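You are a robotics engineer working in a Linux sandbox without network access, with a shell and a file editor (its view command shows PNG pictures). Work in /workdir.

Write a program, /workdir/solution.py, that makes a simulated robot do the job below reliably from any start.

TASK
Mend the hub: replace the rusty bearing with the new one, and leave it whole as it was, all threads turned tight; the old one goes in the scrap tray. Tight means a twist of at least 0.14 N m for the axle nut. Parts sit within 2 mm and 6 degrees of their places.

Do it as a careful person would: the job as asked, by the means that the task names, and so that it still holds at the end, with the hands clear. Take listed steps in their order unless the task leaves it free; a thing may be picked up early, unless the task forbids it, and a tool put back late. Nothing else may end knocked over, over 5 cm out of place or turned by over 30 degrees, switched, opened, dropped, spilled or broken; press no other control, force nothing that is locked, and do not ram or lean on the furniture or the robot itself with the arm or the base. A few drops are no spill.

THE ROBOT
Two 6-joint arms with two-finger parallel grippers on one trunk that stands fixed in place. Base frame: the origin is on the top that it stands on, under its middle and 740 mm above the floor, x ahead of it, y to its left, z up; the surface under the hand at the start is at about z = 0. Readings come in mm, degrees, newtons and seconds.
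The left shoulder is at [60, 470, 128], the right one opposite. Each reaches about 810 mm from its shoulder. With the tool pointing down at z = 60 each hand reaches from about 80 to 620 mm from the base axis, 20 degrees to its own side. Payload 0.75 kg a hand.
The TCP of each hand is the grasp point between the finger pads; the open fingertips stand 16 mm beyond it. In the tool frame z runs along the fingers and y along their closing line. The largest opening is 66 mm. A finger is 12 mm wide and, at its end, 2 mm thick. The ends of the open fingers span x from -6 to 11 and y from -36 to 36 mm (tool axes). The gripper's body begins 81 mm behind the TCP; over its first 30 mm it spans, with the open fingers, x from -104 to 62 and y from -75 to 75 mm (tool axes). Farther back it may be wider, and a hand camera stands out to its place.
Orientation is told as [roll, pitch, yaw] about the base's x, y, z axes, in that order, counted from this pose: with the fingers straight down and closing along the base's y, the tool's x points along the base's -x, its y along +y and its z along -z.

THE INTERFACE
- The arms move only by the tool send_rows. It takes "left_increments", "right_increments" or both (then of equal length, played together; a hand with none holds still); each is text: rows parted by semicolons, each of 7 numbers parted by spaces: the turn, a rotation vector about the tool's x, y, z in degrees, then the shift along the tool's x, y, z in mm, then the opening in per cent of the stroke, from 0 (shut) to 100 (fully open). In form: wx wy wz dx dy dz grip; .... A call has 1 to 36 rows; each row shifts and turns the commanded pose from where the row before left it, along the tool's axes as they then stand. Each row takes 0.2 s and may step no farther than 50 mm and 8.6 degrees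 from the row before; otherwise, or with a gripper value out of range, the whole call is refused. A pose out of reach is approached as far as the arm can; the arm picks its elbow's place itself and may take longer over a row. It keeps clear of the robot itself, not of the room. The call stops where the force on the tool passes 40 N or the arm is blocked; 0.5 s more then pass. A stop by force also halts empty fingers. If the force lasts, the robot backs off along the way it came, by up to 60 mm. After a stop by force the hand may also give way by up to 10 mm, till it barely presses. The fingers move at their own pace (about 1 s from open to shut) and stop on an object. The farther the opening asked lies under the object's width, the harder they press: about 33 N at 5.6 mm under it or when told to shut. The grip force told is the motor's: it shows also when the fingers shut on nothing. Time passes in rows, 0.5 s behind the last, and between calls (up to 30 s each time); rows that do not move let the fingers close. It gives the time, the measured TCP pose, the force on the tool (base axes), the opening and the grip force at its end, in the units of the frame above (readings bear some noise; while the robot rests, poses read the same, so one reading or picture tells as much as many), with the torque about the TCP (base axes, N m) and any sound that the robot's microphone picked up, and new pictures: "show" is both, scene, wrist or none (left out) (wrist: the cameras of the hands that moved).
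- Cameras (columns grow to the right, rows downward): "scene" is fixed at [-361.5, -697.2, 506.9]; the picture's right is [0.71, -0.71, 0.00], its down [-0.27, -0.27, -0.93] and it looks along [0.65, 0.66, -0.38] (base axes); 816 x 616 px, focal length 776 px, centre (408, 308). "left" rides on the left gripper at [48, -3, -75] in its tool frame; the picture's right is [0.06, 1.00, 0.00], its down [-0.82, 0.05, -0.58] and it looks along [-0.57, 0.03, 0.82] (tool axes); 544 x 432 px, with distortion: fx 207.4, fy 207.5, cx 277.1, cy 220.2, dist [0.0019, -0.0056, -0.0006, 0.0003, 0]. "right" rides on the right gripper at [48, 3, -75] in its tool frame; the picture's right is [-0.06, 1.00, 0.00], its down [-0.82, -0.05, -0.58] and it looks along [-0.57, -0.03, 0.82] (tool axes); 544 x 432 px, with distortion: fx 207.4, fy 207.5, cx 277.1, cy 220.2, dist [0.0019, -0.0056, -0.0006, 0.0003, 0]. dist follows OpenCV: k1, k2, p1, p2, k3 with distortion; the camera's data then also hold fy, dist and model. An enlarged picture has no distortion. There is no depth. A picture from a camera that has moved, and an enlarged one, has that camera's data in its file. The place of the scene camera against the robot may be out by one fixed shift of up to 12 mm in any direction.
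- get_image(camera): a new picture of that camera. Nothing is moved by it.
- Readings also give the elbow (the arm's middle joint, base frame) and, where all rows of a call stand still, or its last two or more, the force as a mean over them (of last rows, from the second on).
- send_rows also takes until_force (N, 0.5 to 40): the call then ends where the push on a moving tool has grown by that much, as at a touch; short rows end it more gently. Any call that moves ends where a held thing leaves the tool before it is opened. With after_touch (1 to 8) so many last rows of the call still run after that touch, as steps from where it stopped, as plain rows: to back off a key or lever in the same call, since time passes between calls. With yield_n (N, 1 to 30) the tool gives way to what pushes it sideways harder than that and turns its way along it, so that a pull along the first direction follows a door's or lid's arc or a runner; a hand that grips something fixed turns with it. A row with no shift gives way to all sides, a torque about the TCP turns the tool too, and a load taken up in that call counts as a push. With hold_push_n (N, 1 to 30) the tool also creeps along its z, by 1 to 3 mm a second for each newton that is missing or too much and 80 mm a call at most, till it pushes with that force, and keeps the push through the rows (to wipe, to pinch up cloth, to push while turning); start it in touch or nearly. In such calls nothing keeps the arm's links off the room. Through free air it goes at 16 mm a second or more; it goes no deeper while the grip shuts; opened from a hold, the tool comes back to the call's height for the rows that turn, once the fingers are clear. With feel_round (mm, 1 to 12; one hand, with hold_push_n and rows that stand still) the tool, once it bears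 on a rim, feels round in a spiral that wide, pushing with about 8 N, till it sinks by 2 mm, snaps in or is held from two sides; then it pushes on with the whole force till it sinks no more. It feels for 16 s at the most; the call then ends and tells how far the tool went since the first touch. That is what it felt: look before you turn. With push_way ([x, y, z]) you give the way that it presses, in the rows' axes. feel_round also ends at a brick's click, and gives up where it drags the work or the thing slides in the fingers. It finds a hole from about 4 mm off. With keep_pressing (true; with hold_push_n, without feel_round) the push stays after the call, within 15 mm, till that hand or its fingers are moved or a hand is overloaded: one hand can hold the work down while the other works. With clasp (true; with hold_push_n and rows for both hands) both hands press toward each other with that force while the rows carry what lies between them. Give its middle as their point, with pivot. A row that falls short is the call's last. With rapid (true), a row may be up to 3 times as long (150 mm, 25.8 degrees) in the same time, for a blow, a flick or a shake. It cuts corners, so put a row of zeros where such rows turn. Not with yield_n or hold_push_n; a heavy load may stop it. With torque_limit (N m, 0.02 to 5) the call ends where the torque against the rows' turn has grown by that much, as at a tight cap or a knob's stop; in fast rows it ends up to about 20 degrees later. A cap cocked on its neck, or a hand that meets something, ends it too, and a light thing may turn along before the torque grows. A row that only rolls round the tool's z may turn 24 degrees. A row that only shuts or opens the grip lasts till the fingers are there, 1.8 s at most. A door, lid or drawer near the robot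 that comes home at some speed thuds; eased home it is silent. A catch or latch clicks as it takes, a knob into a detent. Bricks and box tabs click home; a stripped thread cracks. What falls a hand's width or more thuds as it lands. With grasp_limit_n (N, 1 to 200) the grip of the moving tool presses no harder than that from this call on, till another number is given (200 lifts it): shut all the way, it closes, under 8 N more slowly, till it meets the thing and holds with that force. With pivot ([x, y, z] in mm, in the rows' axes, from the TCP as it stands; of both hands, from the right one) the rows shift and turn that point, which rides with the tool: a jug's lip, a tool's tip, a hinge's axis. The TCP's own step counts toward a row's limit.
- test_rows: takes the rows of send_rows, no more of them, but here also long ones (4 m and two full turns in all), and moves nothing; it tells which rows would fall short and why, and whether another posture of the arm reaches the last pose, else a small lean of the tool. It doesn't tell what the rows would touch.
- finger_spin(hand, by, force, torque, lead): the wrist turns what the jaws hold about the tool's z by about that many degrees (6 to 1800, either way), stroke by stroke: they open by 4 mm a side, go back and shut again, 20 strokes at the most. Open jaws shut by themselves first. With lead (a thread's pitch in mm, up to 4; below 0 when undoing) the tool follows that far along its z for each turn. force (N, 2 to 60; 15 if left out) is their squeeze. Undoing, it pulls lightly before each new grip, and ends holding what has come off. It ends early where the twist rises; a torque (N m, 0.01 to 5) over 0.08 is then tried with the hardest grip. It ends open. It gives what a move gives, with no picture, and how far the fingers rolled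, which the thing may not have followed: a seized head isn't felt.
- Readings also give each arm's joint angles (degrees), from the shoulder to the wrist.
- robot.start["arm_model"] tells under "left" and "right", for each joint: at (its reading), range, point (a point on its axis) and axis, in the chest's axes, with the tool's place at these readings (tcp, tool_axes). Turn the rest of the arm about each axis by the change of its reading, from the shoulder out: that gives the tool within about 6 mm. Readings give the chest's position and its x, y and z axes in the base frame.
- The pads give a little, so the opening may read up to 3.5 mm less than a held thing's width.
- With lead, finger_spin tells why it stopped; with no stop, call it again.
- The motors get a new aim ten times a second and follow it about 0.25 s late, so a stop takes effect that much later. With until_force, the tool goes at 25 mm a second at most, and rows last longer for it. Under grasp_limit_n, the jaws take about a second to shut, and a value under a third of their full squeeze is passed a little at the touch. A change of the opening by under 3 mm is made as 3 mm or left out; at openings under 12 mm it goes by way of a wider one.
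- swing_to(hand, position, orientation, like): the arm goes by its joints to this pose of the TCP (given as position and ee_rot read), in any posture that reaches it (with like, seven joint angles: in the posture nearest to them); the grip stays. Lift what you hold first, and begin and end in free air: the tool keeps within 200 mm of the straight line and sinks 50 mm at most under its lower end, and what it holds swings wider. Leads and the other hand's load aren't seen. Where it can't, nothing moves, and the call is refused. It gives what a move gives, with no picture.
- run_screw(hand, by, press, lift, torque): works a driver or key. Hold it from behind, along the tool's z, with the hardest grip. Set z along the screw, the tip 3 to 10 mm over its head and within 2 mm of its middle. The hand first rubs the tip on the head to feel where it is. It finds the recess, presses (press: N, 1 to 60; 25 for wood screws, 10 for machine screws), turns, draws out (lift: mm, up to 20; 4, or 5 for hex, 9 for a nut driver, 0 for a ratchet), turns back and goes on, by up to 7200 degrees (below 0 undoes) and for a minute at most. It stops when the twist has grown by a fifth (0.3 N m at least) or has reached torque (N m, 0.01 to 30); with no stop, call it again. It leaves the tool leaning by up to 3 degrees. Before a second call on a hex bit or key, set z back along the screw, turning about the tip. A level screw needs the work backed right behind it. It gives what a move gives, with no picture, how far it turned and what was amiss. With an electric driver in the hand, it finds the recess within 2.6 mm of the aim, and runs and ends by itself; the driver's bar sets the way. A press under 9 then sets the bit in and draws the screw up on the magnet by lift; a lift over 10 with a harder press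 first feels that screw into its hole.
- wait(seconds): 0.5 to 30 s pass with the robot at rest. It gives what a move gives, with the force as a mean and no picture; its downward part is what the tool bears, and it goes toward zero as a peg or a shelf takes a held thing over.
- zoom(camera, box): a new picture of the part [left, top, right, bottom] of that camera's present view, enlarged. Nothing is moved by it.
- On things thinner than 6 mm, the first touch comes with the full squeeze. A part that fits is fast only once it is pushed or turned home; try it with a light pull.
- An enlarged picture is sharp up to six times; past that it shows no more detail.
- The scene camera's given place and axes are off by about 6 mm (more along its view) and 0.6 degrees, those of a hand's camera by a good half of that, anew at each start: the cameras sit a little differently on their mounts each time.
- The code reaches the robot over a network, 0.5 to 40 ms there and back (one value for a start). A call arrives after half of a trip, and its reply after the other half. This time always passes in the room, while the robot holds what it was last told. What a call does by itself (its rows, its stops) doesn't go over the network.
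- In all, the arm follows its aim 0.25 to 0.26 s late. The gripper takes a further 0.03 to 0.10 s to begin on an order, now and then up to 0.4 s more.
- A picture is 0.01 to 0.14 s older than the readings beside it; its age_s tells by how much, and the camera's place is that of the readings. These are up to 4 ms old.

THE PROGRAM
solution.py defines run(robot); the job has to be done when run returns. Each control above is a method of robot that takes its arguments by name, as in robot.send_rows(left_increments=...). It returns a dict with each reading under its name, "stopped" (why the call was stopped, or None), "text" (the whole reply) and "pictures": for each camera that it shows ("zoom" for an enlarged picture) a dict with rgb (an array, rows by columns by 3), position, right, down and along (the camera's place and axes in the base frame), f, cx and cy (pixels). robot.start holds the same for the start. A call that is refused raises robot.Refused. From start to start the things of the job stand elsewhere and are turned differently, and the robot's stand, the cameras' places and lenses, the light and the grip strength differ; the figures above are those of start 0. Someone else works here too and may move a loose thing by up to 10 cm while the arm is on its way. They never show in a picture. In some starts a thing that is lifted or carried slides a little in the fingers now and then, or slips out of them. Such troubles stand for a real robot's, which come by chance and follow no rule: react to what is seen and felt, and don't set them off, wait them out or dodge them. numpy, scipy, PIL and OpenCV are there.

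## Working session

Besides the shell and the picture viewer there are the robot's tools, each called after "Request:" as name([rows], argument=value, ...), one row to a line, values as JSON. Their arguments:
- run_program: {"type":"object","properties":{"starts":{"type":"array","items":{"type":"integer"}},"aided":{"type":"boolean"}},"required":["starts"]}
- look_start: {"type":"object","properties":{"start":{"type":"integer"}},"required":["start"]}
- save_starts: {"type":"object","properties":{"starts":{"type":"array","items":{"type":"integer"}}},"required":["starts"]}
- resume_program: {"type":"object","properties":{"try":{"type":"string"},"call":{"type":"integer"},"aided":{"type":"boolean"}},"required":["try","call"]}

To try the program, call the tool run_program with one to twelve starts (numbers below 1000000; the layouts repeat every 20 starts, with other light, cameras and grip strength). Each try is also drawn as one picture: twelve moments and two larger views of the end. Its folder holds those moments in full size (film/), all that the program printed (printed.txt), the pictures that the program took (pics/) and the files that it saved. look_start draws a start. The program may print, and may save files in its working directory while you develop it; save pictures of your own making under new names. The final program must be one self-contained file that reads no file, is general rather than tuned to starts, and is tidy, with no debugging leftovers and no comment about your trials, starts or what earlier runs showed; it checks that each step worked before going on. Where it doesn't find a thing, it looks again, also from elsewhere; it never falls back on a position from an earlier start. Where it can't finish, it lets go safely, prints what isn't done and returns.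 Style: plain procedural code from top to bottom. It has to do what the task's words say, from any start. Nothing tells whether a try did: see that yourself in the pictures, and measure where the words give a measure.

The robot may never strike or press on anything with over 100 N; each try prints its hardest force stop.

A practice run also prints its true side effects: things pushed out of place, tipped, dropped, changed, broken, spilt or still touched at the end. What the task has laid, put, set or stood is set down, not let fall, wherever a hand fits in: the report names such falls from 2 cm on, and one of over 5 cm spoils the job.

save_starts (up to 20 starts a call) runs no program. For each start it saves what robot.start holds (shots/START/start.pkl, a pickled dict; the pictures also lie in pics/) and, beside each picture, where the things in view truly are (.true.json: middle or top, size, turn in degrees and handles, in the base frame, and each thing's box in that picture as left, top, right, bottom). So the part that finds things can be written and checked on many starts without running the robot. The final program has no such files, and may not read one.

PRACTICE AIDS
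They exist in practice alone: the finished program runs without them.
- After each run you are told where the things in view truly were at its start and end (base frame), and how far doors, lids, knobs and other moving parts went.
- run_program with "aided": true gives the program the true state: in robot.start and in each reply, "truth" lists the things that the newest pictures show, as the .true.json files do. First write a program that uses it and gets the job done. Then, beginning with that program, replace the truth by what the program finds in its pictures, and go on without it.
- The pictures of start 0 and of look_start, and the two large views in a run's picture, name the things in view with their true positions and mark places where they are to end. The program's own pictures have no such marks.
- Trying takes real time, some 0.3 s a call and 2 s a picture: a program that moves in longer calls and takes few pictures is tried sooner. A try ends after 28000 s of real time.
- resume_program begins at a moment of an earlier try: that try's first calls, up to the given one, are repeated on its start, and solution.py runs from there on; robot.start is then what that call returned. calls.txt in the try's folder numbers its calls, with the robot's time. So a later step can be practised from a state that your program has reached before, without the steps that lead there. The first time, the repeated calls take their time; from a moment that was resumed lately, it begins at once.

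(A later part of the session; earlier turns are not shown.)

```bash
cd /workdir; cat dev/survey.py dev/parts.py
```

```text
from arm import *

# ---------------------------------------------------------------- finding the work

CLEAR = 155.0  # height of the TCP at which the empty hand passes over everything
work = SimpleNamespace()


def colour_mask(rgb, colour):
    red, green, blue = np.moveaxis(cv2.blur(rgb, (3, 3)).astype(float) + 5, -1, 0)
    if colour == "blue":
        return (blue > 1.5 * red) & (blue > 1.1 * green) & (blue > 50)
    return (red > 1.9 * green) & (red > 1.9 * blue) & (red > 50) & (green < 1.25 * blue)


def blobs(view, colour, height, least, most):
    """Places of the patches of a colour that are least to most mm across, the largest first."""
    _, _, stats, middles = cv2.connectedComponentsWithStats(colour_mask(view["rgb"], colour).astype(np.uint8))
    found = []
    for area, middle in sorted(zip(stats[1:, 4], middles[1:].tolist()), reverse=True)[:8]:
        place = ground(view, middle, height)
        across = np.sqrt(area) * carry(inverse(view["pose"]), place)[2] / view["f"]
        if least < across < most and np.linalg.norm(place - rig.shoulder) < 750:
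            found.append(place)
    return found


def sight_unit(guess, doubt):
    """Measure the capped hub from where the hand is; a good sighting is kept for calibrate()."""
    view, found = look(carry(guess, (0, 0, 70)), 170 + 2 * doubt), []
    for _, pose in best_shifts(view, CAPPED, guess, doubt, count=3):
        pose = fit(view, CAPPED, pose, [8, 8, 8, 3, 3, 1], reach=2 + doubt / 5)[0]
        found.append(fit(view, UNIT, best_turn(view, UNIT, pose, 15), [8, 8, 8, 3, 3, 4]))
    pose, share, _ = max(found, key=lambda entry: entry[1])
    if share > 0.45:
        work.sightings.append((rig.joints, inverse(view["pose"]) @ pose))
        calibrate()
    return share


def calibrate():
    """Find the joints' zero errors and the spindle's place that agree best with all sightings."""
    middle = frame((0, 0, 90))

    def misses(values):
        zero, stand = np.r_[0, values[:5]], frame((*values[5:7], 0), (0, 0, values[7]))
        errors = [step_between(stand @ middle, chain(joints + zero)[0] @ rig.mount @ seen @ middle)
                  / [1, 1, 1.5, 0.6, 0.6, 1] * 150 / np.linalg.norm((seen @ middle)[:3, 3])
                  for joints, seen in work.sightings]
        return np.r_[np.ravel(errors), values[:5] / [2, 2, 5, 4, 5]]

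    joints, seen = work.sightings[-1]
    pose = chain(joints + rig.zero)[0] @ rig.mount @ seen
    first = np.r_[rig.zero[1:], pose[:2, 3], azimuth(pose[:, 0])]
    values = least_squares(misses, first, loss="soft_l1", x_scale="jac").x
    rig.zero, work.stand = np.r_[0, values[:5]], frame((*values[5:7], 0), (0, 0, values[7]))
    note(rig.reply)
    return misses(values)


def travel(goal, within=2.0):
    """Bring the empty hand to a pose, passing above all the work."""
    if apart(rig.tool[:3, 3], goal[:3, 3]) > 12:
        for pose in (rig.tool, goal):
            if pose[2, 3] < CLEAR - 5:
                move(raised(pose, CLEAR - pose[2, 3]), within=6)
    move(goal, within)


def hover(place, height):
    """Stand the tool over a place, or as near as is easy to reach, with the wrist not rolled."""
    outward = place[:2] - rig.shoulder[:2]
    position = np.r_[rig.shoulder[:2] + unit(outward) * np.clip(np.linalg.norm(outward), 170, 520), height]
    travel(upright(position, heading(position)), within=6)


def park_left_hand():
    start = read_pose(rig.robot.start, "left")
    goal = frame((300, 450, max(300, start[2, 3])), start[:3, :3])
    if start[1, 3] < 350:
        above = raised(start, goal[2, 3] - start[2, 3])
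        rig.robot.send_rows(left_increments=rows_through([start] + line(start, above, 25) + line(above, goal, 25), 100))


def find_unit():
    work.sightings = []
    for place in ((150, -290), (200, -170), (80, -230), (260, -320), (180, -50)):
        hover(place, 270)
        measure_mount()
        for cap in blobs(look(), "blue", 108, 35, 85):
            cap[2] = 0
            hover(cap - 30 * unit((cap - rig.shoulder) * [1, 1, 0]), 230)
            for seen in blobs(look(), "blue", 110, 35, 85)[:1]:
                if sight_unit(frame(seen * [1, 1, 0]), 20) > 0.45:
                    return
    raise RuntimeError("the hub was not found")


CELL = 3.0
CELLS = np.dstack(np.meshgrid(np.arange(-90, 420, CELL), np.arange(-500, 260, CELL), 0.0, indexing="ij"))


def table_cells(view):
    """Which cells of the table a view shows, and which of them are bare wood."""
    eye, pixels = view["pose"][:3, 3], project(view, CELLS)
    seen = inside(view, pixels) & (np.linalg.norm((CELLS - eye)[..., :2], axis=2) < 1.3 * eye[2])
    seen[seen] = ~hidden(eye, CELLS[seen], view["blinds"])
    rgb = sample(cv2.blur(view["rgb"], (2, 2)), pixels)
    warmth = -np.diff(np.log(rgb + 4.0), axis=2)
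    usual = np.percentile(warmth[seen], 60, axis=0) if seen.any() else np.zeros(2)
    warm = warmth > usual * np.where(rgb[..., :1] > 230, [0.0, 0.3], 0.42)
    return seen, seen & (warm & (warmth < usual + 0.25)).all(2) & (rgb[..., 0] > 45)


def survey():
    """Look at the hub and the table round it from several sides: calibrates the arm and maps the free wood."""
    middle = work.stand[:3, 3]
    ahead = unit((middle - rig.shoulder) * [1, 1, 0])
    work.bare, trays = np.zeros(CELLS.shape[:2], bool), []
    for forward, left, height in ((-100, 100, 200), (-150, 0, 170), (-120, -110, 200), (0, -120, 200),
                                  (130, 0, 240), (0, 0, 190), (0, 0, 155)):
        position = middle + forward * ahead + left * np.cross(UP, ahead) + height * UP
        move(upright(position, azimuth(middle - position) if left else heading(position)), within=6)
        sight_unit(work.stand, 6)
        view = look()
        work.bare |= table_cells(view)[1]
        trays += blobs(view, "red", 14, 60, 170)[:1]
    if len(work.sightings) < 4 or not trays:
        raise RuntimeError("the hub or the scrap tray was not seen well enough")
    work.tray, work.axis = np.median(trays, axis=0), work.stand[:2, 3]
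from survey import *

# ---------------------------------------------------------------- where the parts are

PARTS = {  # seat: height of its foot when fitted; width: as the fingers read it; tips: height of the fingertips over its foot
    "dust cap": dict(shape=CAP, seat=81.0, height=38, radius=28.2, width=54.4, tips=7.0),
    "axle nut": dict(shape=NUT, seat=98.0, height=13, radius=15.6, width=26.4, tips=2.2),
    "washer": dict(shape=WASHER, seat=94.0, height=4, radius=19.0, width=36.8, tips=1.2),
    "outer bearing": dict(shape=SMALL, seat=79.0, height=15, radius=19.0, width=36.8, tips=10.0),
    "hub": dict(shape=HUB, seat=47.0, height=40, radius=66.0, width=56.6, tips=21.0),
    "rusty bearing": dict(shape=BEARING, seat=42.0, height=15, radius=22.5, width=43.8, tips=-2.0),
    "new bearing": dict(shape=BEARING, seat=42.0, height=15, radius=22.5, width=43.8, tips=-2.0),
}
SPINDLE_TOP = 109.0


def centre(name, pose):
    return carry(pose, (0, 0, PARTS[name]["height"] / 2))


def lowest(name, pose):
    return carry(pose, PARTS[name]["shape"]["faces"])[..., 2].min()


def on_spindle(name):
    return name in work.poses and apart(work.poses[name][:3, 3], work.axis) < 9


def in_tray(place):
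    return apart(place, work.tray) < 60


def obstacles(name):
    """Everything known but this part, as upright cylinders (x, y, radius, top)."""
    found = [(0, 0, 50, 80), (0, 0, 30, 400), (*rig.shoulder[:2], 105, 20), (*rig.shoulder[:2], 70, 250)]
    found += [(work.tray[0], work.tray[1] + y, 58, 28) for y in (-25, 25)]
    things = [(work.stand, [(0, 0, 12, 109), (0, 0, 27, 42), (0, -20, 51, 10), (0, 20, 51, 10)]
               + [(x, y, 16, 16) for x in (-37, 37) for y in (-57, 57)])]
    for other, pose in work.poses.items():
        if other == "hub" != name:
            things.append((pose, [(0, 0, 66, 16.7), (0, 0, 28.5, 40)] + [(x, y, 5, 40) for x, y in STUD_PLACES]))
        elif other != name:
            things.append((pose, [(0, 0, PARTS[other]["radius"], PARTS[other]["height"])]))
    for pose, cylinders in things:
        found += [(*carry(pose, (x, y, 0))[:2], radius, pose[2, 3] + top) for x, y, radius, top in cylinders]
    return np.array(found)


def covers(name, place):
    """The things near a place that may hide a part, as (shape, pose) pairs."""
    things = [(PARTS[other]["shape"], pose) for other, pose in work.poses.items() if other != name]
    return [(shape, pose) for shape, pose in things + [(STAND, work.stand)] if apart(pose[:3, 3], place) < 130]


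def rusty(view, pose):
    rgb = sample(view["rgb"], project(view, carry(pose, BEARING["faces"].mean(1)))[None])[0] + 4.0
    return np.percentile(rgb[:, 0] / rgb[:, 1], 60) > 1.4


def locate(name, view, guesses, doubt, slack, others, plane=(0, 1)):
    """The pose of a part in a view, sought within doubt mm of the guesses, and the share of its edges confirmed."""
    shape, found = PARTS[name]["shape"], []
    shifted = [entry for guess in guesses for entry in best_shifts(view, shape, guess, doubt, others, 2, plane)]
    for _, pose in sorted(shifted, key=lambda entry: -entry[0])[:2 + len(guesses) // 2]:
        if name == "hub":
            pose = best_turn(view, shape, fit(view, shape, pose, np.r_[slack[:5], 0.1], others)[0], 45, others)
        if name == "axle nut":
            pose = best_turn(view, shape, pose, 30, others)
        found.append(fit(view, shape, pose, slack, others, reach=1.5 + doubt / 20)[:2])
    pose, share = max(found, key=lambda entry: entry[1])
    return pose, share * (shape is not BEARING or rusty(view, pose) == (name == "rusty bearing"))


def measure(name, doubt=6.0, rise=0.4):
    """Look at a resting part from where the hand is and note its pose; tells whether it was there."""
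    guess = work.poses[name]
    view = look(centre(name, guess), 2 * (PARTS[name]["radius"] + doubt) + 20)
    pose, share = locate(name, view, [guess], doubt, [3, 3, rise, 2 * rise, 2 * rise, 3], covers(name, guess[:3, 3]))
    if share > 0.5:
        work.poses[name] = pose
    if share > 0.7 and on_spindle(name) and name in ("axle nut", "washer", "outer bearing"):
        work.axis = (work.axis + pose[:2, 3]) / 2
    return share > 0.5


def measure_held(name):
    """Look at how the part lies in the fingers, where it can slide along the pads and swing between them."""
    view = look(centre(name, rig.tool @ work.held), 2 * PARTS[name]["radius"] + 40)
    view = dict(view, pose=rig.mount, blinds=finger_faces(rig.gap))
    pose, share = locate(name, view, [work.held], 3, [2, 1, 1.5, 2, 3, 3], (), (0, 2))
    if share < 0.7:
        guesses = [nudged(work.held, np.array([0, 0, 0, 0, swing, 0])) for swing in (0, -10, 10, -20, 20)]
        slid, more = locate(name, view, guesses, 12, [3, 1, 3, 2, 6, 3], (), (0, 2))
        pose, share = (slid, more) if more > share + 0.05 else (pose, share)
    if share < 0.4:
        raise RuntimeError("it is not seen in the fingers")
    work.held = pose


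def closed(mask, size):
    return cv2.morphologyEx(np.pad(mask, size).astype(np.uint8), cv2.MORPH_CLOSE, np.ones((size, size)))[size:-size, size:-size] > 0


def patches(mask):
    count, labels = cv2.connectedComponents(mask.astype(np.uint8))
    return [labels == label for label in range(1, count) if (labels == label).sum() * CELL ** 2 > 120]


def strange_cells(view, name):
    """The cells that a view shows past all known things, and those of them that are not bare wood."""
    seen, bare = table_cells(view)
    eye = view["pose"][:3, 3]
    toward = (eye - CELLS)[..., :2] / eye[2]
    for x, y, radius, top in obstacles(name):
        offset = [x, y] - CELLS[..., :2]
        height = np.clip((offset * toward).sum(2) / np.maximum((toward ** 2).sum(2), 1e-9), 0, top)
        seen &= np.linalg.norm(offset - height[..., None] * toward, axis=2) > radius + 4
    return seen, seen & ~bare


def strangers(view, name):
    """Places on the table where the view shows something small that is not accounted for."""
    seen, strange = strange_cells(view, name)
    table, found = closed(work.bare, 19), []
    for patch in patches(closed(strange, 3)):
        middle, border = CELLS[patch].mean(0), (cv2.dilate(patch.astype(np.uint8), np.ones((7, 7))) > 0) & ~patch
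        compact = apart(CELLS[patch], middle).max() < PARTS[name]["radius"] + PARTS[name]["height"] + 8
        if compact and table[patch].mean() > 0.4 and (seen & ~strange)[border].mean() > 0.35:
            found.append(ground(view, project(view, middle), PARTS[name]["height"] / 2) * [1, 1, 0])
    return found


def rests(name, place, lying=True):
    """The poses in which a part can rest on a level place."""
    turns = [frame(), frame(turn=(180, 0, 0))][:1 if name in ("axle nut", "washer") else 2]
    if lying and name != "hub":
        turns += [frame(turn=(0, 0, yaw)) @ frame(turn=(90, 0, 0)) for yaw in range(0, 180 * len(turns), 30)]
    return [frame(place - np.r_[centre(name, turn)[:2], lowest(name, turn)]) @ turn for turn in turns]


def identify(name, place):
    """Look closely at something on the table and note which loose part it is; True if it is the one sought."""
    hover(place, CLEAR)
    view, found = look(place + 10 * UP, 2 * PARTS[name]["radius"] + 90), []
    for other in [name] + [other for other in work.poses if not on_spindle(other)]:
        guesses = rests(other, place)[:None if other == name else 1]
        found.append((*locate(other, view, guesses, 25, [4, 4, 2, 6, 6, 6], covers(other, place)), other))
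    pose, share, other = max(found, key=lambda entry: entry[1])
    if share > 0.55:
        work.poses[other] = pose
    return name in work.poses


def seek_on_stand(name):
    """Look for a part on the spindle, on the hub's flange, on the plate and in the tray."""
    part, foot = PARTS[name], np.r_[work.axis, 0]
    view, others = look(foot + 70 * UP, 220), covers(name, foot)
    guesses = [frame(foot + height * UP, work.stand[:3, :3]) for height in np.arange(part["seat"], SPINDLE_TOP + 3, 3.2)]
    found = [locate(name, view, guesses, 2, [1, 1, 1.5, 3, 3, 3], others)]
    perches = [carry(work.stand, (x, y, 10)) for x in (-33, 33) for y in (-50, 0, 50)]
    if on_spindle("hub"):
        perches = [carry(work.poses["hub"] @ frame(turn=(0, 0, yaw)), (52, 0, 16.7)) for yaw in range(0, 360, 45)]
    if name != "hub":
        guesses = [pose for place in perches for pose in rests(name, place, lying=False)]
        found.append(locate(name, view, guesses, 25, [4, 4, 2, 6, 6, 6], others))
    pose, share = max(found, key=lambda entry: entry[1])
    if share > 0.6:
        work.poses[name] = pose
    return share > 0.6


def find(name, last):
    """Search for a part, first where it last was and then from all round the stand."""
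    work.poses.pop(name, None)
    middle, tried = work.stand[:3, 3], []
    around = [(-20, -170), (120, -110), (-130, -70), (0, 0), (100, 60), (-50, 110), (-130, -230), (130, -250), (0, 200)]
    for place, height in [(last, 190)] + [(middle + (x, y, 0), 230) for x, y in around]:
        try:
            hover(place, height)
        except RuntimeError:
            continue
        if apart(place, middle) < 165 and apart(last, middle) < 130 and seek_on_stand(name):
            return
        for stranger in sorted(strangers(look(), name), key=lambda stranger: apart(stranger, last))[:3]:
            if all(apart(stranger, other) > 12 for other in tried) and identify(name, stranger):
                return
            tried.append(stranger)
    raise RuntimeError("it cannot be found")
```

```bash
cd /workdir; cat dev/job.py; cat dev/drive.py dev/harness.py dev/lg.py
```

```text
from parts import *

# ---------------------------------------------------------------- handling the parts

HULL = [(0, -6, 13, 9), (15, -16, 17, 20), (40, -40, 30, 42), (97, -104, 62, 42)]  # height over the tips, x from, to, y past the pads
PITCH = 1.5


def tall_things():
    """Cylinders for whatever large thing stands beside the free wood, such as the leaflet."""
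    depth = CELL * cv2.distanceTransform((~work.bare).astype(np.uint8), cv2.DIST_L2, 5)
    places = CELLS[np.abs(depth - 40) < CELL / 2][::5]
    known = obstacles(None)
    places = places[(apart(places[:, None], known) > known[:, 2] + 15).all(1)]
    return np.column_stack([places[:, :2], np.zeros(len(places)), np.full(len(places), 400)])


def clearance(tool, opening, things):
    """The least room, in mm, round the open gripper at this pose."""
    local, least = carry(inverse(tool), np.column_stack([things[:, :2], np.full(len(things), tool[2, 3])])), 99.0
    for above, back, front, side in HULL:
        side += opening / 2 if above < 40 else 33
        beyond = np.column_stack([np.maximum(back - local[:, 0], local[:, 0] - front), np.abs(local[:, 1]) - side])
        room = np.linalg.norm(np.maximum(beyond, 0), axis=1) + np.minimum(beyond.max(1), 0) - things[:, 2]
        least = np.min(room[things[:, 3] > tool[2, 3] - 16 + max(above - 4, 3)], initial=least)
    return least


def grip_pose(name, yaw):
    """Where the tool grips a part: with the middle of the fingertips on it, or for the nut with the wrist's axis."""
    part, pose = PARTS[name], work.poses[name]
    tips = part["tips"] + work.trim if on_spindle(name) else max(part["tips"], 0)
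    place = carry(pose, (0, 0, tips + 2))
    if tilt_of(pose) > 45:
        place = centre(name, pose)
        place[2] = max(place[2] - 5, lowest(name, pose) + 2.5)
    tool = upright(place + 14 * UP, yaw)
    return tool if name == "axle nut" else tool @ frame((-1, 0, 0))


def grip_yaws(name):
    """The yaws at which the fingers can take a part, the least rolled first."""
    pose = work.poses[name]
    straight, first, period = heading(pose[:3, 3]), azimuth(pose[:, 0]), {"axle nut": 60, "hub": 90}.get(name, 15)
    if 10 < tilt_of(pose) < 170 and not on_spindle(name):
        first, period = azimuth(pose[:, 2]), 180
    rolls = wrap(first - straight, period) + period * np.arange(-10, 11)
    return [straight + angle for angle in sorted(rolls, key=abs) if abs(angle) < 150]


def choose_grip(name):
    """A yaw and an opening that leave the gripper room; later attempts take another."""
    things = np.vstack([obstacles(name), work.tall])
    grips = [(yaw, opening) for opening in (66, min(66, PARTS[name]["width"] + 12)) for yaw in grip_yaws(name)]
    if on_spindle(name):
        return grips[0]
    rooms = [min(clearance(grip_pose(name, yaw), opening, things), 8) for yaw, opening in grips]
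    good = [grip for grip, room in zip(grips, rooms) if room > max(rooms) - 1]
    return good[4 * (work.attempt // 2) % len(good)]


def nearest_grip(name, yaw):
    return grip_pose(name, min(grip_yaws(name), key=lambda other: abs(other - yaw)))


def grab(name):
    """Bring the fingers round a part, looking at it on the way, and shut them."""
    part, (yaw, opening) = PARTS[name], choose_grip(name)
    top = 2 * centre(name, work.poses[name])[2] - lowest(name, work.poses[name])
    over = max(top, SPINDLE_TOP * on_spindle(name)) + 28 - grip_pose(name, yaw)[2, 3]
    travel(raised(grip_pose(name, yaw), over + 12))
    if not measure(name, 8):
        raise RuntimeError("it is not where it was")
    move(raised(nearest_grip(name, yaw), over), within=1.5)
    if opening < 66:
        set_grip(opening)
    if not creep(raised(nearest_grip(name, yaw), 4), stride=6, give=5, free=3):
        raise RuntimeError("something is in the way of the fingers")
    measure(name, 3)
    goal = nearest_grip(name, yaw)
    if goal[2, 3] < 18:
        move(raised(goal, 2.5), within=1)
        creep(raised(goal, -5), stride=1.5, give=2)
        relax()
    else:
        move(goal, within=0.5)
    set_grip(0)
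    miss = rig.gap - part["width"]
    if abs(miss) > (2.5 if tilt_of(work.poses[name]) < 10 else 6):
        work.trim += 0.7 * np.sign(miss)
        raise RuntimeError("the fingers did not get hold of it")
    work.held, rig.load = inverse(rig.tool) @ work.poses[name], rig.gap


def held_pose():
    return rig.tool @ work.held


def lift(name):
    """Raise the held part off the table, or draw it up the spindle until it is free."""
    if on_spindle(name):
        heavy = name in ("hub", "dust cap")
        for _ in range(3):
            goal = raised(rig.tool, SPINDLE_TOP + 8 - held_pose()[2, 3])
            if creep(goal, give=12 if heavy else 6, free=12 if name == "hub" else 2.5, twist=20 * ("bearing" in name)):
                break
            relax()
        else:
            raise RuntimeError("it is stuck on the spindle")
    else:
        move(raised(rig.tool, max(25, 75 * (held_pose()[2, 3] > 30))), within=8)
    del work.poses[name]


def holding_at(name, place, yaw, most=20):
    """The tool's pose that has the held part over a place, level as far as a lean of most degrees allows."""
    tool = upright((0, 0, 0), yaw)
    pose = tool @ work.held
    tool = frame(turn=unit(np.cross(pose[:3, 2], UP)) * min(tilt_of(pose), most)) @ tool
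    pose = tool @ work.held
    return frame(place - np.r_[centre(name, pose)[:2], lowest(name, pose)]) @ tool


def haul(name, goal):
    """Carry the held part to a pose of the tool, high enough to clear the stand on the way and low elsewhere."""
    under = rig.tool[2, 3] - lowest(name, held_pose())
    way = line(rig.tool, goal, 22)
    room = np.array([apart(pose[:3, 3], work.axis) - PARTS[name]["radius"] - 70 for pose in [rig.tool] + way])
    needed = np.clip(SPINDLE_TOP + 12 - 1.5 * room, 50, SPINDLE_TOP + 12)
    heights = under + np.minimum(np.maximum.accumulate(needed), np.maximum.accumulate(needed[::-1])[::-1])
    poses = [rig.tool]
    for pose, height in zip([rig.tool] + way, heights):
        poses += line(poses[-1], raised(pose, height - pose[2, 3]), 28)
    if follow(poses[1:]):
        raise RuntimeError("the hand met something on the way")


def free_spot(name):
    """The bare place nearest to the spindle at which a part can stand and be taken again."""
    radius, things = PARTS[name]["radius"], [*obstacles(name), *work.tall]
    if name != "hub" and on_spindle("hub") and not on_spindle("new bearing"):
        things.append(np.r_[free_spot("hub")[:2], 66, 40])
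    bare = np.pad(closed(work.bare, 3), 1).astype(np.uint8)
    room = CELL * cv2.distanceTransform(bare, cv2.DIST_L2, 5)[1:-1, 1:-1] - max(radius + 12, 45)
    for thing in things:
        needed = max(radius + (35 if thing[3] < 45 else 20), 55 if thing[3] < 45 else 75 if thing[3] < 97 else 125)
        room = np.minimum(room, apart(CELLS, thing) - thing[2] - needed)
    cost = apart(CELLS, work.axis) - 20 * np.minimum(room, 0) + 2 * np.maximum(np.abs(apart(CELLS, rig.shoulder) - 330) - 110, 0)
    return CELLS.reshape(-1, 3)[np.argmin(cost)]


def checked_spot(name):
    """A free spot that a fresh look shows to be still bare."""
    for _ in range(4):
        spot = free_spot(name)
        hover(spot, 190)
        strange = strange_cells(look(), None)[1] & (apart(CELLS, spot) < PARTS[name]["radius"] + 35)
        taken = patches(strange & work.bare)
        if not taken:
            break
        work.bare &= ~np.any(taken, axis=0)
    return spot


def lay_down(name, goal, opening):
    """Set the held part down by feel, with the tool at about this pose, let go and rise."""
    move(raised(goal, 9), within=2)
    if creep(raised(goal, -12), stride=2, give=2.5):
        raise RuntimeError("it did not touch down")
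    relax()
    work.poses[name] = held_pose()
    set_grip(opening)


def park(name, spot):
    """Stand the held part on the table."""
    haul(name, holding_at(name, spot, heading(spot)))
    measure_held(name)
    goal = holding_at(name, spot, heading(spot))
    lay_down(name, goal, 66)
    pose = work.poses[name]
    work.poses[name] = frame(np.r_[centre(name, pose)[:2], np.clip(lowest(name, pose), -1, 1)], (0, 0, azimuth(pose[:, 0])))
    move(upright(rig.tool[:3, 3] + (PARTS[name]["height"] + 15) * UP, yaw_of(rig.tool)), within=4)
    if not measure(name, 10):
        raise RuntimeError("it does not stand where it was put")


def scrap(name):
    """Set the held part down in the tray, leaning the tool outward as far as the reach asks."""
    ahead = unit((work.tray - rig.shoulder) * [1, 1, 0])
    spot = (work.tray - 15 * ahead) * [1, 1, 0] + 4 * UP
    lean = np.clip((apart(spot, rig.shoulder) - 545) / 3.5, 0, 25)
    tool = frame(turn=-lean * np.cross(UP, ahead)) @ upright((0, 0, 0), heading(spot))

    def goal():
        return frame(spot - np.r_[centre(name, tool @ work.held)[:2], lowest(name, tool @ work.held)]) @ tool

    haul(name, goal())
    measure_held(name)
    lay_down(name, goal(), 54)
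    work.poses[name] = rests(name, np.r_[centre(name, work.poses[name])[:2], 4], lying=False)[int(tilt_of(work.poses[name]) > 90)]
    move(raised(rig.tool, 70), within=8)
    set_grip(66)
    if not (measure(name, 15, rise=1.5) and in_tray(work.poses[name][:3, 3])):
        raise RuntimeError("it is not seen in the tray")


def regrip_nut(roll_to, height):
    """Let go of the nut, wind the wrist back to about this roll and grip the flats again at this height."""
    relax()
    work.poses["axle nut"] = frame(np.r_[work.axis, height - 16 - PARTS["axle nut"]["tips"]], held_pose()[:3, :3])
    set_grip(42)
    roll(60 * np.trunc((roll_to - rig.joints[5]) / 60), pace=24)
    move(upright(np.r_[work.axis, height], yaw_of(rig.tool)), within=0.7)
    set_grip(0)
    if abs(rig.gap - PARTS["axle nut"]["width"]) > 2.5:
        raise RuntimeError("the fingers did not get hold of its flats")
    work.held, rig.load = inverse(rig.tool) @ frame(work.poses["axle nut"][:3, 3], (0, 0, yaw_of(rig.tool))), rig.gap


def comes_free():
    """Try the held nut with a light pull."""
    free = creep(raised(rig.tool, 6), stride=2, give=3)
    if not free:
        relax()
    return free


def unscrew():
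    height = grip_pose("axle nut", 0)[2, 3]
    for _ in range(14):
        if held_pose()[2, 3] > SPINDLE_TOP - 4.5 and comes_free():
            return
        regrip_nut(160, min(height, SPINDLE_TOP + 17))
        angle = -160 - rig.joints[5]
        roll(angle, angle * PITCH / 360)
        height -= angle * PITCH / 360
    raise RuntimeError("it does not come off its thread")


def twist():
    return rig.reply["right_ft_torque"][2]


def screw_down():
    """Run the held nut down its thread, slowly near its seat, and tighten it."""
    foot, seat, drag = min(held_pose()[2, 3], SPINDLE_TOP - 2.5), PARTS["axle nut"]["seat"], [0.15]
    for _ in range(14):
        regrip_nut(-160, max(foot, seat) + 16 + PARTS["axle nut"]["tips"])
        start = rig.joints[5]
        stopped = roll(155 - start, (155 - start) * PITCH / 360, 12 if foot > seat + 2.2 else 1.5, torque_limit=0.2)
        foot -= (rig.joints[5] - start) * PITCH / 360
        if not stopped:
            drag.append(twist())
            continue
        for _ in range(14):
            roll(0.4)
            if twist() > np.median(drag) + 0.3:
                return
    raise RuntimeError("it does not get tight")


def lower_on(name):
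    """Bring the held part over the spindle and lower it until it bears."""
    yaw = heading(work.axis)
    if name == "hub":
        turn = wrap(azimuth(work.stand[:, 0]) - azimuth((upright((0, 0, 0), yaw) @ work.held)[:, 0]))
        yaw += turn if abs(turn) < 140 else wrap(turn, 90)
    haul(name, holding_at(name, np.r_[work.axis, 0], yaw))
    measure_held(name)
    move(holding_at(name, np.r_[work.axis, SPINDLE_TOP + 3], yaw), within=0.5)
    seat = SPINDLE_TOP - 1.5 if name == "axle nut" else PARTS[name]["seat"]
    work.poses[name] = held_pose()
    creep(holding_at(name, np.r_[work.axis, seat - 8], yaw), give=3.5, twist=20 * ("bearing" in name or name == "washer"))
    work.poses[name] = held_pose()
    return lowest(name, held_pose()) - seat


def press_home():
    """Push the held cap down until it snaps onto the hub."""
    goal, rig.aim = rig.tool, rig.joints
    while "snap" not in rig.heard and rig.reply["right_contact_force"][2] < 36 and rig.tool[2, 3] - goal[2, 3] < 22:
        goal = raised(goal, -1.5)
        if follow([goal], onward=True):
            break
    if "snap" not in rig.heard:
        raise RuntimeError("it did not snap home")


def pick_up(name):
    """Get a part into the air, wherever it is."""
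    grab(name)
    if name == "axle nut" and on_spindle(name):
        unscrew()
    lift(name)


def sight_tray():
    hover(work.tray, 200)
    for place in blobs(look(), "red", 14, 85, 170)[:1]:
        work.tray = place


def take_off(name):
    """Take a part off the spindle and stand it on the table; the rusty bearing goes in the tray."""
    if name != "rusty bearing":
        spot = checked_spot(name)
        pick_up(name)
        park(name, spot)
    elif not in_tray(work.poses[name][:3, 3]):
        sight_tray()
        pick_up(name)
        scrap(name)


def put_on(name):
    """Fit a part on the spindle and see that it sits in its place."""
    if name == "axle nut" and on_spindle(name) and work.poses[name][2, 3] < SPINDLE_TOP - 4 and not work.crossed:
        grab(name)
    else:
        pick_up(name)
        measure_held(name)
        if tilt_of(upright((0, 0, 0), 0) @ work.held) > 6:
            park(name, free_spot(name))
            return put_on(name)
        rig.heard = ""
        if lower_on(name) > 2.5:
            lift(name)
            raise RuntimeError("it does not go down to its seat")
        if name == "axle nut":
            roll(160 - rig.joints[5], (160 - rig.joints[5]) * PITCH / 360, 12, torque_limit=0.25)
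            if comes_free():
                lift(name)
                raise RuntimeError("its thread did not catch")
    if name == "axle nut":
        screw_down()
    if name == "dust cap":
        press_home()
    relax()
    work.poses[name] = frame(np.r_[work.axis, PARTS[name]["seat"]], (0, 0, azimuth(held_pose()[:, 0])))
    set_grip(66)
    hover(work.axis, CLEAR + 15 * (name == "dust cap"))
    seen = measure(name, 3, rise=1.5)
    work.crossed = name == "axle nut"
    if not seen or abs(work.poses[name][2, 3] - PARTS[name]["seat"]) > 2 or tilt_of(work.poses[name]) > 5:
        raise RuntimeError("it does not sit in its place")


def get_clear(name):
    """After a mishap, put down what is still held and raise the open hand; returns where the part last was."""
    last = (held_pose() if name not in work.poses else work.poses[name])[:3, 3]
    if rig.load and name not in work.poses:
        try:
            park(name, free_spot(name))
        except RuntimeError:
            pass
        last = held_pose()[:3, 3]
    rig.load = 0.0
    relax()
    if 3 < rig.gap < 54:
        set_grip(rig.gap + 12)
    elif rig.gap > 3:
        set_grip(66)
    move(raised(rig.tool, max(CLEAR - rig.tool[2, 3], 0)), within=8)
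    set_grip(66)
    return last


def see_through(step, name):
    """Carry out a step, finding the part anew and trying again after each mishap."""
    work.trim, work.crossed = 0.0, False
    for work.attempt in range(8):
        try:
            return step(name)
        except RuntimeError as mishap:
            print(f"{name}: {mishap}; looking again")
            find(name, get_clear(name))
    raise RuntimeError("it would not go as it should")


def prepare(robot):
    connect(robot)
    park_left_hand()
    find_unit()
    survey()
    work.poses = {name: raised(work.stand, part["seat"]) for name, part in PARTS.items() if name != "new bearing"}
    work.tall = tall_things()
    find("new bearing", work.stand[:3, 3] + (-20, -170, 0))


STEPS = ([(take_off, name) for name in ("dust cap", "axle nut", "washer", "outer bearing", "hub", "rusty bearing")]
         + [(put_on, name) for name in ("new bearing", "hub", "outer bearing", "washer", "axle nut", "dust cap")])
import parts as P, job as J, harness as H
from job import *
W={'dust cap':'cap','axle nut':'nut','washer':'washer','outer bearing':'small','hub':'hub','new bearing':'new','rusty bearing':'rusty'}
def setup(robot):
  robot=H.begin(robot)
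  for n in ('sight_unit','measure_mount','locate','checked_spot','lower_on','strangers','identify','seek_on_stand','find','choose_grip','take_off','put_on','get_clear','measure','measure_held','screw_down'): H.trace(n)
  for n in ('move','creep','set_grip','roll','haul'): H.trace(n,True)
  return robot
def steps(first=0,last=12):
    for k in range(first,last):
        step,n=STEPS[k]; H.WATCH[0]=W[n]
        J.see_through(getattr(J,step.__name__),n); H.keep(f's{k+1}')
    print('done')
def whole(robot):
    robot=setup(robot)
    def body():
        H.WATCH[0]='new'; J.prepare(robot); H.keep('s0'); steps()
    H.guard(body)
def resume(robot,path,first,last=12):
    robot=setup(robot)
    def body():
        H.restore(robot,path); steps(first,last)
    H.guard(body)
"""development wrapper: logs views, moves and state"""
import pickle,sys,time,traceback,copy
import numpy as np
np.set_printoptions(precision=2, suppress=True, linewidth=170)
import arm
from arm import *
WATCH=['zzz']; RAW=[]; STEPS=open('steps.txt','w'); LOG=open('log.txt','w'); VIEWS=[]; N=[0]; TRUTH={}
def say(*a):
    print(f'[{N[0]} t={rig.reply["time_s"] if hasattr(rig,"reply") else 0}]',*a,file=LOG,flush=True)
class Wrap:
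    def __init__(s,r): s._r=r; s.start=r.start; s.Refused=r.Refused
    def __getattr__(s,k):
        f=getattr(s._r,k)
        def g(**kw):
            r=f(**kw); N[0]+=1
            if r.get('stopped'): say('STOPPED',r['stopped'])
            ex=[l for l in r['text'].split('\n') if not l.startswith(('left','right','chest','time_s','truth','enlarged','zoom'))]
            if ex and k=='send_rows' and not r.get('stopped'): say('TEXT',ex)
            for t in r.get('truth') or []:
                if 'centre' in t: TRUTH[t['name']]=t
            return r
        return g
def mods(): return [m for n,m in sys.modules.items() if n in('arm','survey','job','parts','steps')]
def patch(name,fn):
    old=[getattr(m,name) for m in mods() if hasattr(m,name)][0]; new=fn(old)
    for m in mods():
        if hasattr(m,name): setattr(m,name,new)
    return new
def pose_txt(p): return str(np.r_[p[:3,3],np.degrees(p[:2,2]*np.sign(p[2,2])),np.degrees(np.arctan2(p[1,0],p[0,0]))])
def fmt(a):
    if isinstance(a,np.ndarray) and a.shape==(4,4): return pose_txt(a)
    if isinstance(a,dict): return a.get('name','{}')
    if isinstance(a,list) and len(a)>6: return f'[{len(a)}]'
    if isinstance(a,tuple) and len(a)==2 and isinstance(a[0],dict): return '.'
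    if isinstance(a,(tuple,list)): return '('+', '.join(fmt(x) for x in a)+')'
    if isinstance(a,float): return f'{a:.2f}'
    return str(a)[:90].replace('\n','')
def trace(name,state=False):
    def deco(f):
        def g(*a,**k):
            try: r=f(*a,**k)
            except RuntimeError as e:
                say(name,fmt(a),'RAISED',e,tr(WATCH[0])); raise
            say(name,fmt(a),k or '','->',fmt(r),*( ['| tool',pose_txt(rig.tool),'gap',rig.gap,'F',rig.reply['right_contact_force']] if state else [])); return r
        return g
    return patch(name,deco)
def begin(robot):
    def deco(f):
        def g(*a,**k):
            v=f(*a,**k); VIEWS.append(dict({x:y for x,y in v.items() if x!='tone'},call=N[0],tool=rig.tool,joints=rig.joints,gap=rig.gap,mount=rig.mount,truth=dict(TRUTH))); say('view',len(VIEWS)-1); return v
        return g
    patch('look',deco)
    def deco2(f):
        def g(c,**k):
            r=f(c,**k); q=joints_for(rig.command,rig.joints)
            print(f'[{N[0]} t=0]',len(c),pose_txt(rig.tool),'gap',rig.gap,'F',rig.reply['right_contact_force'],'Tz',rig.reply['right_ft_torque'][2],tr(WATCH[0]),'#',q-rig.joints,getattr(rig,'aim',q)-rig.joints,getattr(rig,'way',0),file=STEPS,flush=True)
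            RAW.append((N[0],rig.reply['time_s'],q,rig.joints,getattr(rig,'aim',q),getattr(rig,'way',q*0),rig.lead.copy(),len(c))); return r
        return g
    patch('play',deco2)
    return Wrap(robot)
def keep(name):
    import survey
    pickle.dump(({k:v for k,v in vars(rig).items() if k!='robot'},vars(survey.work),N[0]),open(name+'.pkl','wb')); say('KEPT',name)
def restore(robot,path):
    import survey
    a,b,N[0]=pickle.load(open(path,'rb')); vars(rig).update(a); vars(survey.work).update(b); rig.robot=robot
def end(): pickle.dump(VIEWS,open('views.pkl','wb')); pickle.dump(RAW,open('raw.pkl','wb'))
def tr(name):
    t=[v for k,v in TRUTH.items() if any(n in k for n in name.split('|')) and 'holder' not in k]
    return ' '.join(f"/{x['name'][:5]} {' '.join(str(int(c)) for c in x['centre'])} t{x['tilt']} y{int(x['yaw'])}" for x in t)
def steps(name):
    def deco(f):
        def g(*a,**k):
            r=f(*a,**k); say('  .',pose_txt(rig.tool),'gap',rig.gap,'F',rig.reply['right_contact_force'],'Tz',rig.reply['right_ft_torque'][2],tr(name)); return r
        return g
    patch('play',deco)
def scene(at,size=120):
    s=rig.robot.get_image(camera='scene')['pictures']['scene'] if not hasattr(rig,'scene') else rig.scene
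    rig.scene=s; c=project(dict(s,pose=camera_pose(s)),np.array(at,float)); h=size/2*s['f']/np.linalg.norm(s['position']-at)
    rig.robot.zoom(camera='scene',box=[int(max(0,c[0]-1.3*h)),int(max(0,c[1]-h)),int(min(816,c[0]+1.3*h)),int(min(616,c[1]+h))])
def guard(f):
    try: f()
    except Exception: say(traceback.format_exc()); print(traceback.format_exc().strip().split('\n')[-1])
    finally: end()
import sys,re,os
run=sys.argv[1]; a=int(sys.argv[2]) if len(sys.argv)>2 else 0; b=int(sys.argv[3]) if len(sys.argv)>3 else 10**9; pat=sys.argv[4] if len(sys.argv)>4 else ''
n=0
for l in open(f'/workdir/runs/{run}/'+os.environ.get('F','log')+'.txt'):
    m=re.match(r'\[(\d+) t=',l)
    if m: n=int(m.group(1))
    if not os.environ.get('Q'): l=l.split('#')[0]
    if a<=n<=b and re.search(pat,l):
        l=re.sub(r' t=[\d.]+','',l); l=re.sub(r'(-?\d+\.\d*)',lambda m:(f'{float(m.group(1)):.1f}' if abs(float(m.group(1)))>=1 else f'{float(m.group(1)):.2f}').replace('-0.00','0').replace('0.00','0'),l)
        l=re.sub(r'\s+',' ',l).replace("{'within': ","{w").replace('[ ','[').replace(' ]',']').replace("'",''); print(l[:230])
```

```bash
cd /workdir; cat dev/dbg.py dev/v7.py dev/v8.py dev/v9.py dev/mont.py; ls runs | tail -20; ls runs/023*; du -sh runs
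```

```text
from geo import *
import json,pickle
np.set_printoptions(precision=2, suppress=True, linewidth=170)
def load(path):
    d=json.load(open(path+'.json')); d={k:(np.array(v) if isinstance(v,list) else v) for k,v in d.items()}
    d['rgb']=cv2.imread(path+'.png')[:,:,::-1].copy(); return d
def draw(view,items,scale=2,size=None,text=''):
    im=cv2.resize(view['rgb'][:,:,::-1],None,fx=scale,fy=scale,interpolation=cv2.INTER_CUBIC); allp=[]
    for k,(shape,pose) in enumerate(items):
        e=visible_edges(view,shape,pose,[o for j,o in enumerate(items) if j!=k])
        uv=(project(view,carry(pose,e[:,:3]))+.5)*scale-.5; allp.append(uv)
        for u,v in uv: cv2.circle(im,(int(round(u*4)),int(round(v*4))),4,[(0,255,0),(0,0,255),(255,0,255),(255,255,0)][k%4],-1,cv2.LINE_AA,2)
    if size:
        a=allp[0] if len(allp[0]) else np.array([[272.,216]])*scale; c=(a.max(0)+a.min(0))/2; im=cv2.getRectSubPix(im,(size,size),tuple(np.round(c)))
    cv2.putText(im,text,(4,16),0,.5,(0,0,0),3); cv2.putText(im,text,(4,16),0,.5,(0,255,255),1)
    return im
def grid(ims,cols,name='a.png'):
    H=max(i.shape[0] for i in ims);W=max(i.shape[1] for i in ims)
    ims=[np.pad(i,((0,H-i.shape[0]),(0,W-i.shape[1]),(0,0))) for i in ims]
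    while len(ims)%cols: ims.append(ims[0]*0)
    cv2.imwrite('/workdir/dev/'+name,np.vstack([np.hstack(ims[i:i+cols]) for i in range(0,len(ims),cols)]))
def views(run):
    out=[]
    for v in pickle.load(open(f'/workdir/runs/{run}/views.pkl','rb')):
        out.append(make_view(v,v['pose'],v['blinds']))
    return out
def state(run,name):
    import arm,survey
    a,b,n=pickle.load(open(f'/workdir/runs/{run}/{name}.pkl','rb')); vars(arm.rig).update(a); vars(survey.work).update(b); return arm.rig,survey.work
def repose(v):
    import arm
    v['pose']=arm.chain(v['joints']+arm.rig.zero)[0]@arm.rig.mount; v['blinds']=carry(arm.chain(v['joints']+arm.rig.zero)[0],arm.finger_faces(v['gap'])); return v
def refine(build,P,cases,rounds=(1.5,1,.7,.5),prior=1.0,slack=[3,3,3,2,2,2]):
    """cases: [view,pose,others]; P: dict of free dims"""
    keys=list(P); x=np.array([P[k] for k in keys],float); x0=x.copy()
    for reach in rounds:
        S0=build(dict(zip(keys,x))); E0=S0['edges']; dE=[]
        for d in np.eye(len(x))*1e-4:
            dE.append((build(dict(zip(keys,x+d)))['edges'][:,:3]-E0[:,:3])/1e-4)
        dE=np.array(dE); idx={tuple(e[:3]):i for i,e in enumerate(E0)}
        A=np.eye(len(x))/prior**2; b=(x0-x)/prior**2; qs=[]
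        for c in cases:
            v=c[0]; c[1],q,_=fit(v,S0,c[1],slack,c[2],reach=reach); qs.append(q); p=c[1]
            e=visible_edges(v,S0,p,c[2])
            if len(e)<20: continue
            ii=[idx[tuple(a[:3])] for a in e]; px,n=edge_normals(v,p,e)
            sc=v['f']/np.linalg.norm(p[:3,3]-v['pose'][:3,3]); w=max(1.5,reach*sc)
            off,st=nearest_edges(v,px,n,w); wt=np.clip((st-2)/10,0,1)/(1+(2*off/w)**2)/4
            Jp=np.array([((project(v,carry(nudged(p,d),e[:,:3]))-px)*n).sum(1)/.01 for d in np.eye(6)*.01]).T
            Jx=np.array([((project(v,carry(p,e[:,:3]+.01*d[ii]))-px)*n).sum(1)/.01 for d in dE]).T
            H=np.linalg.inv(Jp.T*wt@Jp+np.diag(1/np.square(slack))); B=Jx.T*wt@Jp
            A+=Jx.T*wt@Jx-B@H@B.T; b+=Jx.T@(wt*off)-B@H@(Jp.T@(wt*off))
        x=x+np.linalg.solve(A,b); sd=np.sqrt(np.diag(np.linalg.inv(A)))
        print(f'q={np.mean(qs):.2f}',' '.join(f'{k}={a:.2f}' for k,a in zip(keys,x)))
    print('   sd',' '.join(f'{k}={a:.2f}' for k,a in zip(keys,sd)))
    return dict(zip(keys,x))
from dbg import *
from job import *
import re
def cases(name,runs,least=.45):
    out=[]
    for run in runs:
        V=views(run); cur=None; seen=set()
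        for l in open(f'../runs/{run}/log.txt'):
            m=re.search(r'\] view (\d+)',l)
            if m: k=int(m.group(1)); cur=V[k]
            if f'locate ({name}' in l and '->' in l and k not in seen:
                a=np.array(re.findall(r'-?\d+\.\d*',l.split('->')[1]),float)
                if len(a)<7: continue
                held='(0, 2)' in l; seen.add(k)
                if held: p=cur['tool']@frame(a[:3],frame(turn=(-a[4],a[3],0))[:3,:3]@frame(turn=(0,0,a[5]))[:3,:3]@np.diag([1,-1,-1.]))
                else: p=frame(a[:3],frame(turn=(-a[4],a[3],0))[:3,:3]@frame(turn=(0,0,a[5]))[:3,:3])
                if a[6]>=least and abs(a[2]-22.8)>1: out.append([cur,p,[]])
    return out
if __name__=='__main__':
    C=cases('hub',['023_start101','023_start109','023_start102'])
    for c in C:
        if 40<c[1][2,3]<50: c[2]=[(SPINDLE,frame((*c[1][:2,3],0)))]
    print([(round(float(c[1][2,3])),round(float(fit(c[0],HUB,c[1],[2,2,1,1,1,1],c[2])[1]),2)) for c in C])
    grid([draw(c[0],[(HUB,c[1])]+c[2],scale=1) for c in [C[k] for k in (0,1,2,3,5,7)]],3)
from v7 import *
from collections import defaultdict
def rings(S,C,slack=[2,2,.5,1,1,1]):
    D=defaultdict(list); qs=[]
    for c in C:
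        p,q,m=fit(c[0],S,c[1],slack,c[2],reach=1.2); qs.append(q)
        if m is None: continue
        e=visible_edges(c[0],S,p,c[2]); good={tuple(x) for x in m[0]}
        for x in e:
            r=np.hypot(*x[:2]); k='stud' if 44<r<58 else ('wall' if abs(x[5])>.3 else (round(float(r)*2)/2,round(float(x[2]),1)))
            D[k].append(tuple(x[:3]) in good)
    print(round(np.mean(qs),2),round(min(qs),2),{k:(round(len(v)/len(C)),round(float(np.mean(v)),2)) for k,v in D.items()})
R=['023_start101','023_start109','023_start102']
if __name__=='__main__':
  C=cases('hub',R)
  for c in C:
    if 40<c[1][2,3]<50: c[2]=[(SPINDLE,frame((*c[1][:2,3],0)))]
  def b(P):
    g=P.get
    return joined(solid([(g('b'),0,0),(g('b'),g('zb'),2),(g('c'),g('zb'),2),(g('d'),40,2),(24.5,40,0),(25.2,39,0),(25.2,34,0),(28.5,34,0),(28.5,18.7,0),(31,16.7,0),(65,16.7,1),(66,15.7,1),(66,7.8,1),(65,6.8,1),(28,6.8,0),(28,0,0),(g('b'),0,1),(g('b'),g('zb'),0)]),*STUDS)
  P=refine(b,dict(b=14.5,zb=32,c=17.5,d=22.3),C[::2],rounds=(2.5,2,1.5,1,.7),prior=2,slack=[2,2,.7,1,1,1])
  rings(b(P),C)
  grid([draw(c[0],[(b(P),c[1])]+c[2],scale=2,size=560) for c in [C[k] for k in (0,4,6)]],3)
  for n in ('new bearing','rusty bearing','outer bearing','washer','dust cap'):
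    C=cases(n,R)
    for c in C:
        if min(abs(c[1][2,3]-z) for z in (42,79,94))<1.5: c[2]=[(SPINDLE,frame((*c[1][:2,3],0)))]+([(HUB,frame((*c[1][:2,3],47)))] if n=='outer bearing' else [])
    print(n,end=' '); rings(PARTS[n]['shape'],C)
from v7 import *
for run in ['023_start101','023_start109','023_start102','019_start15','019_start20','019_start23','019_start29']:
  for n in ('new bearing','rusty bearing'):
    o=[]
    for v,p,_ in cases(n,[run],0)[:5]:
        rgb=sample(v['rgb'],project(v,carry(p,BEARING['faces'].mean(1)))[None])[0]+4.0
        L=np.log(rgb); o.append((round(float(np.median(L[:,0]-L[:,1])),2),round(float(np.median(L[:,0]-2*L[:,1]+L[:,2])),2)))
    print(run,n[:3],o)
import sys,cv2,numpy as np
out=sys.argv[1]; cols=int(sys.argv[2]); W=int(sys.argv[3]); ims=[]
for f in sys.argv[4:]:
    im=cv2.imread(f); H=int(W*0.79)
    s=min(W/im.shape[1],H/im.shape[0]); im=cv2.resize(im,None,fx=s,fy=s,interpolation=cv2.INTER_AREA if s<1 else cv2.INTER_CUBIC)
    c=np.zeros((H,W,3),np.uint8); c[:min(H,im.shape[0]),:min(W,im.shape[1])]=im[:H,:W]
    cv2.putText(c,f.split('/')[-1][:-4],(5,18),0,0.55,(0,255,255),2); ims.append(c)
while len(ims)%cols: ims.append(ims[0]*0)
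cv2.imwrite(out,np.vstack([np.hstack(ims[i:i+cols]) for i in range(0,len(ims),cols)]))
013_start32
014_start15
014_start20
014_start23
014_start29
015_start23
016_start23
017_start23
018_start23
019_start15
019_start20
019_start23
019_start29
020_start15
021_start15
022_start15
023_start101
023_start102
023_start109
023_start112
runs/023_start101:
calls.txt
film
film.png
log.txt
pics
printed.txt
raw.pkl
s0.pkl
s1.pkl
s10.pkl
s11.pkl
s12.pkl
s2.pkl
s3.pkl
s4.pkl
s5.pkl
s6.pkl
s7.pkl
s8.pkl
s9.pkl
solution.py
steps.txt
views.pkl

runs/023_start102:
calls.txt
film
film.png
log.txt
pics
printed.txt
raw.pkl
s0.pkl
s1.pkl
s2.pkl
s3.pkl
s4.pkl
s5.pkl
solution.py
steps.txt
views.pkl

runs/023_start109:
calls.txt
film
film.png
log.txt
pics
printed.txt
raw.pkl
s0.pkl
s1.pkl
s10.pkl
s11.pkl
s12.pkl
s2.pkl
s3.pkl
s4.pkl
s5.pkl
s6.pkl
s7.pkl
s8.pkl
s9.pkl
solution.py
steps.txt
views.pkl

runs/023_start112:
calls.txt
film
film.png
log.txt
pics
printed.txt
raw.pkl
s0.pkl
s1.pkl
solution.py
steps.txt
views.pkl
1.5G	runs
```

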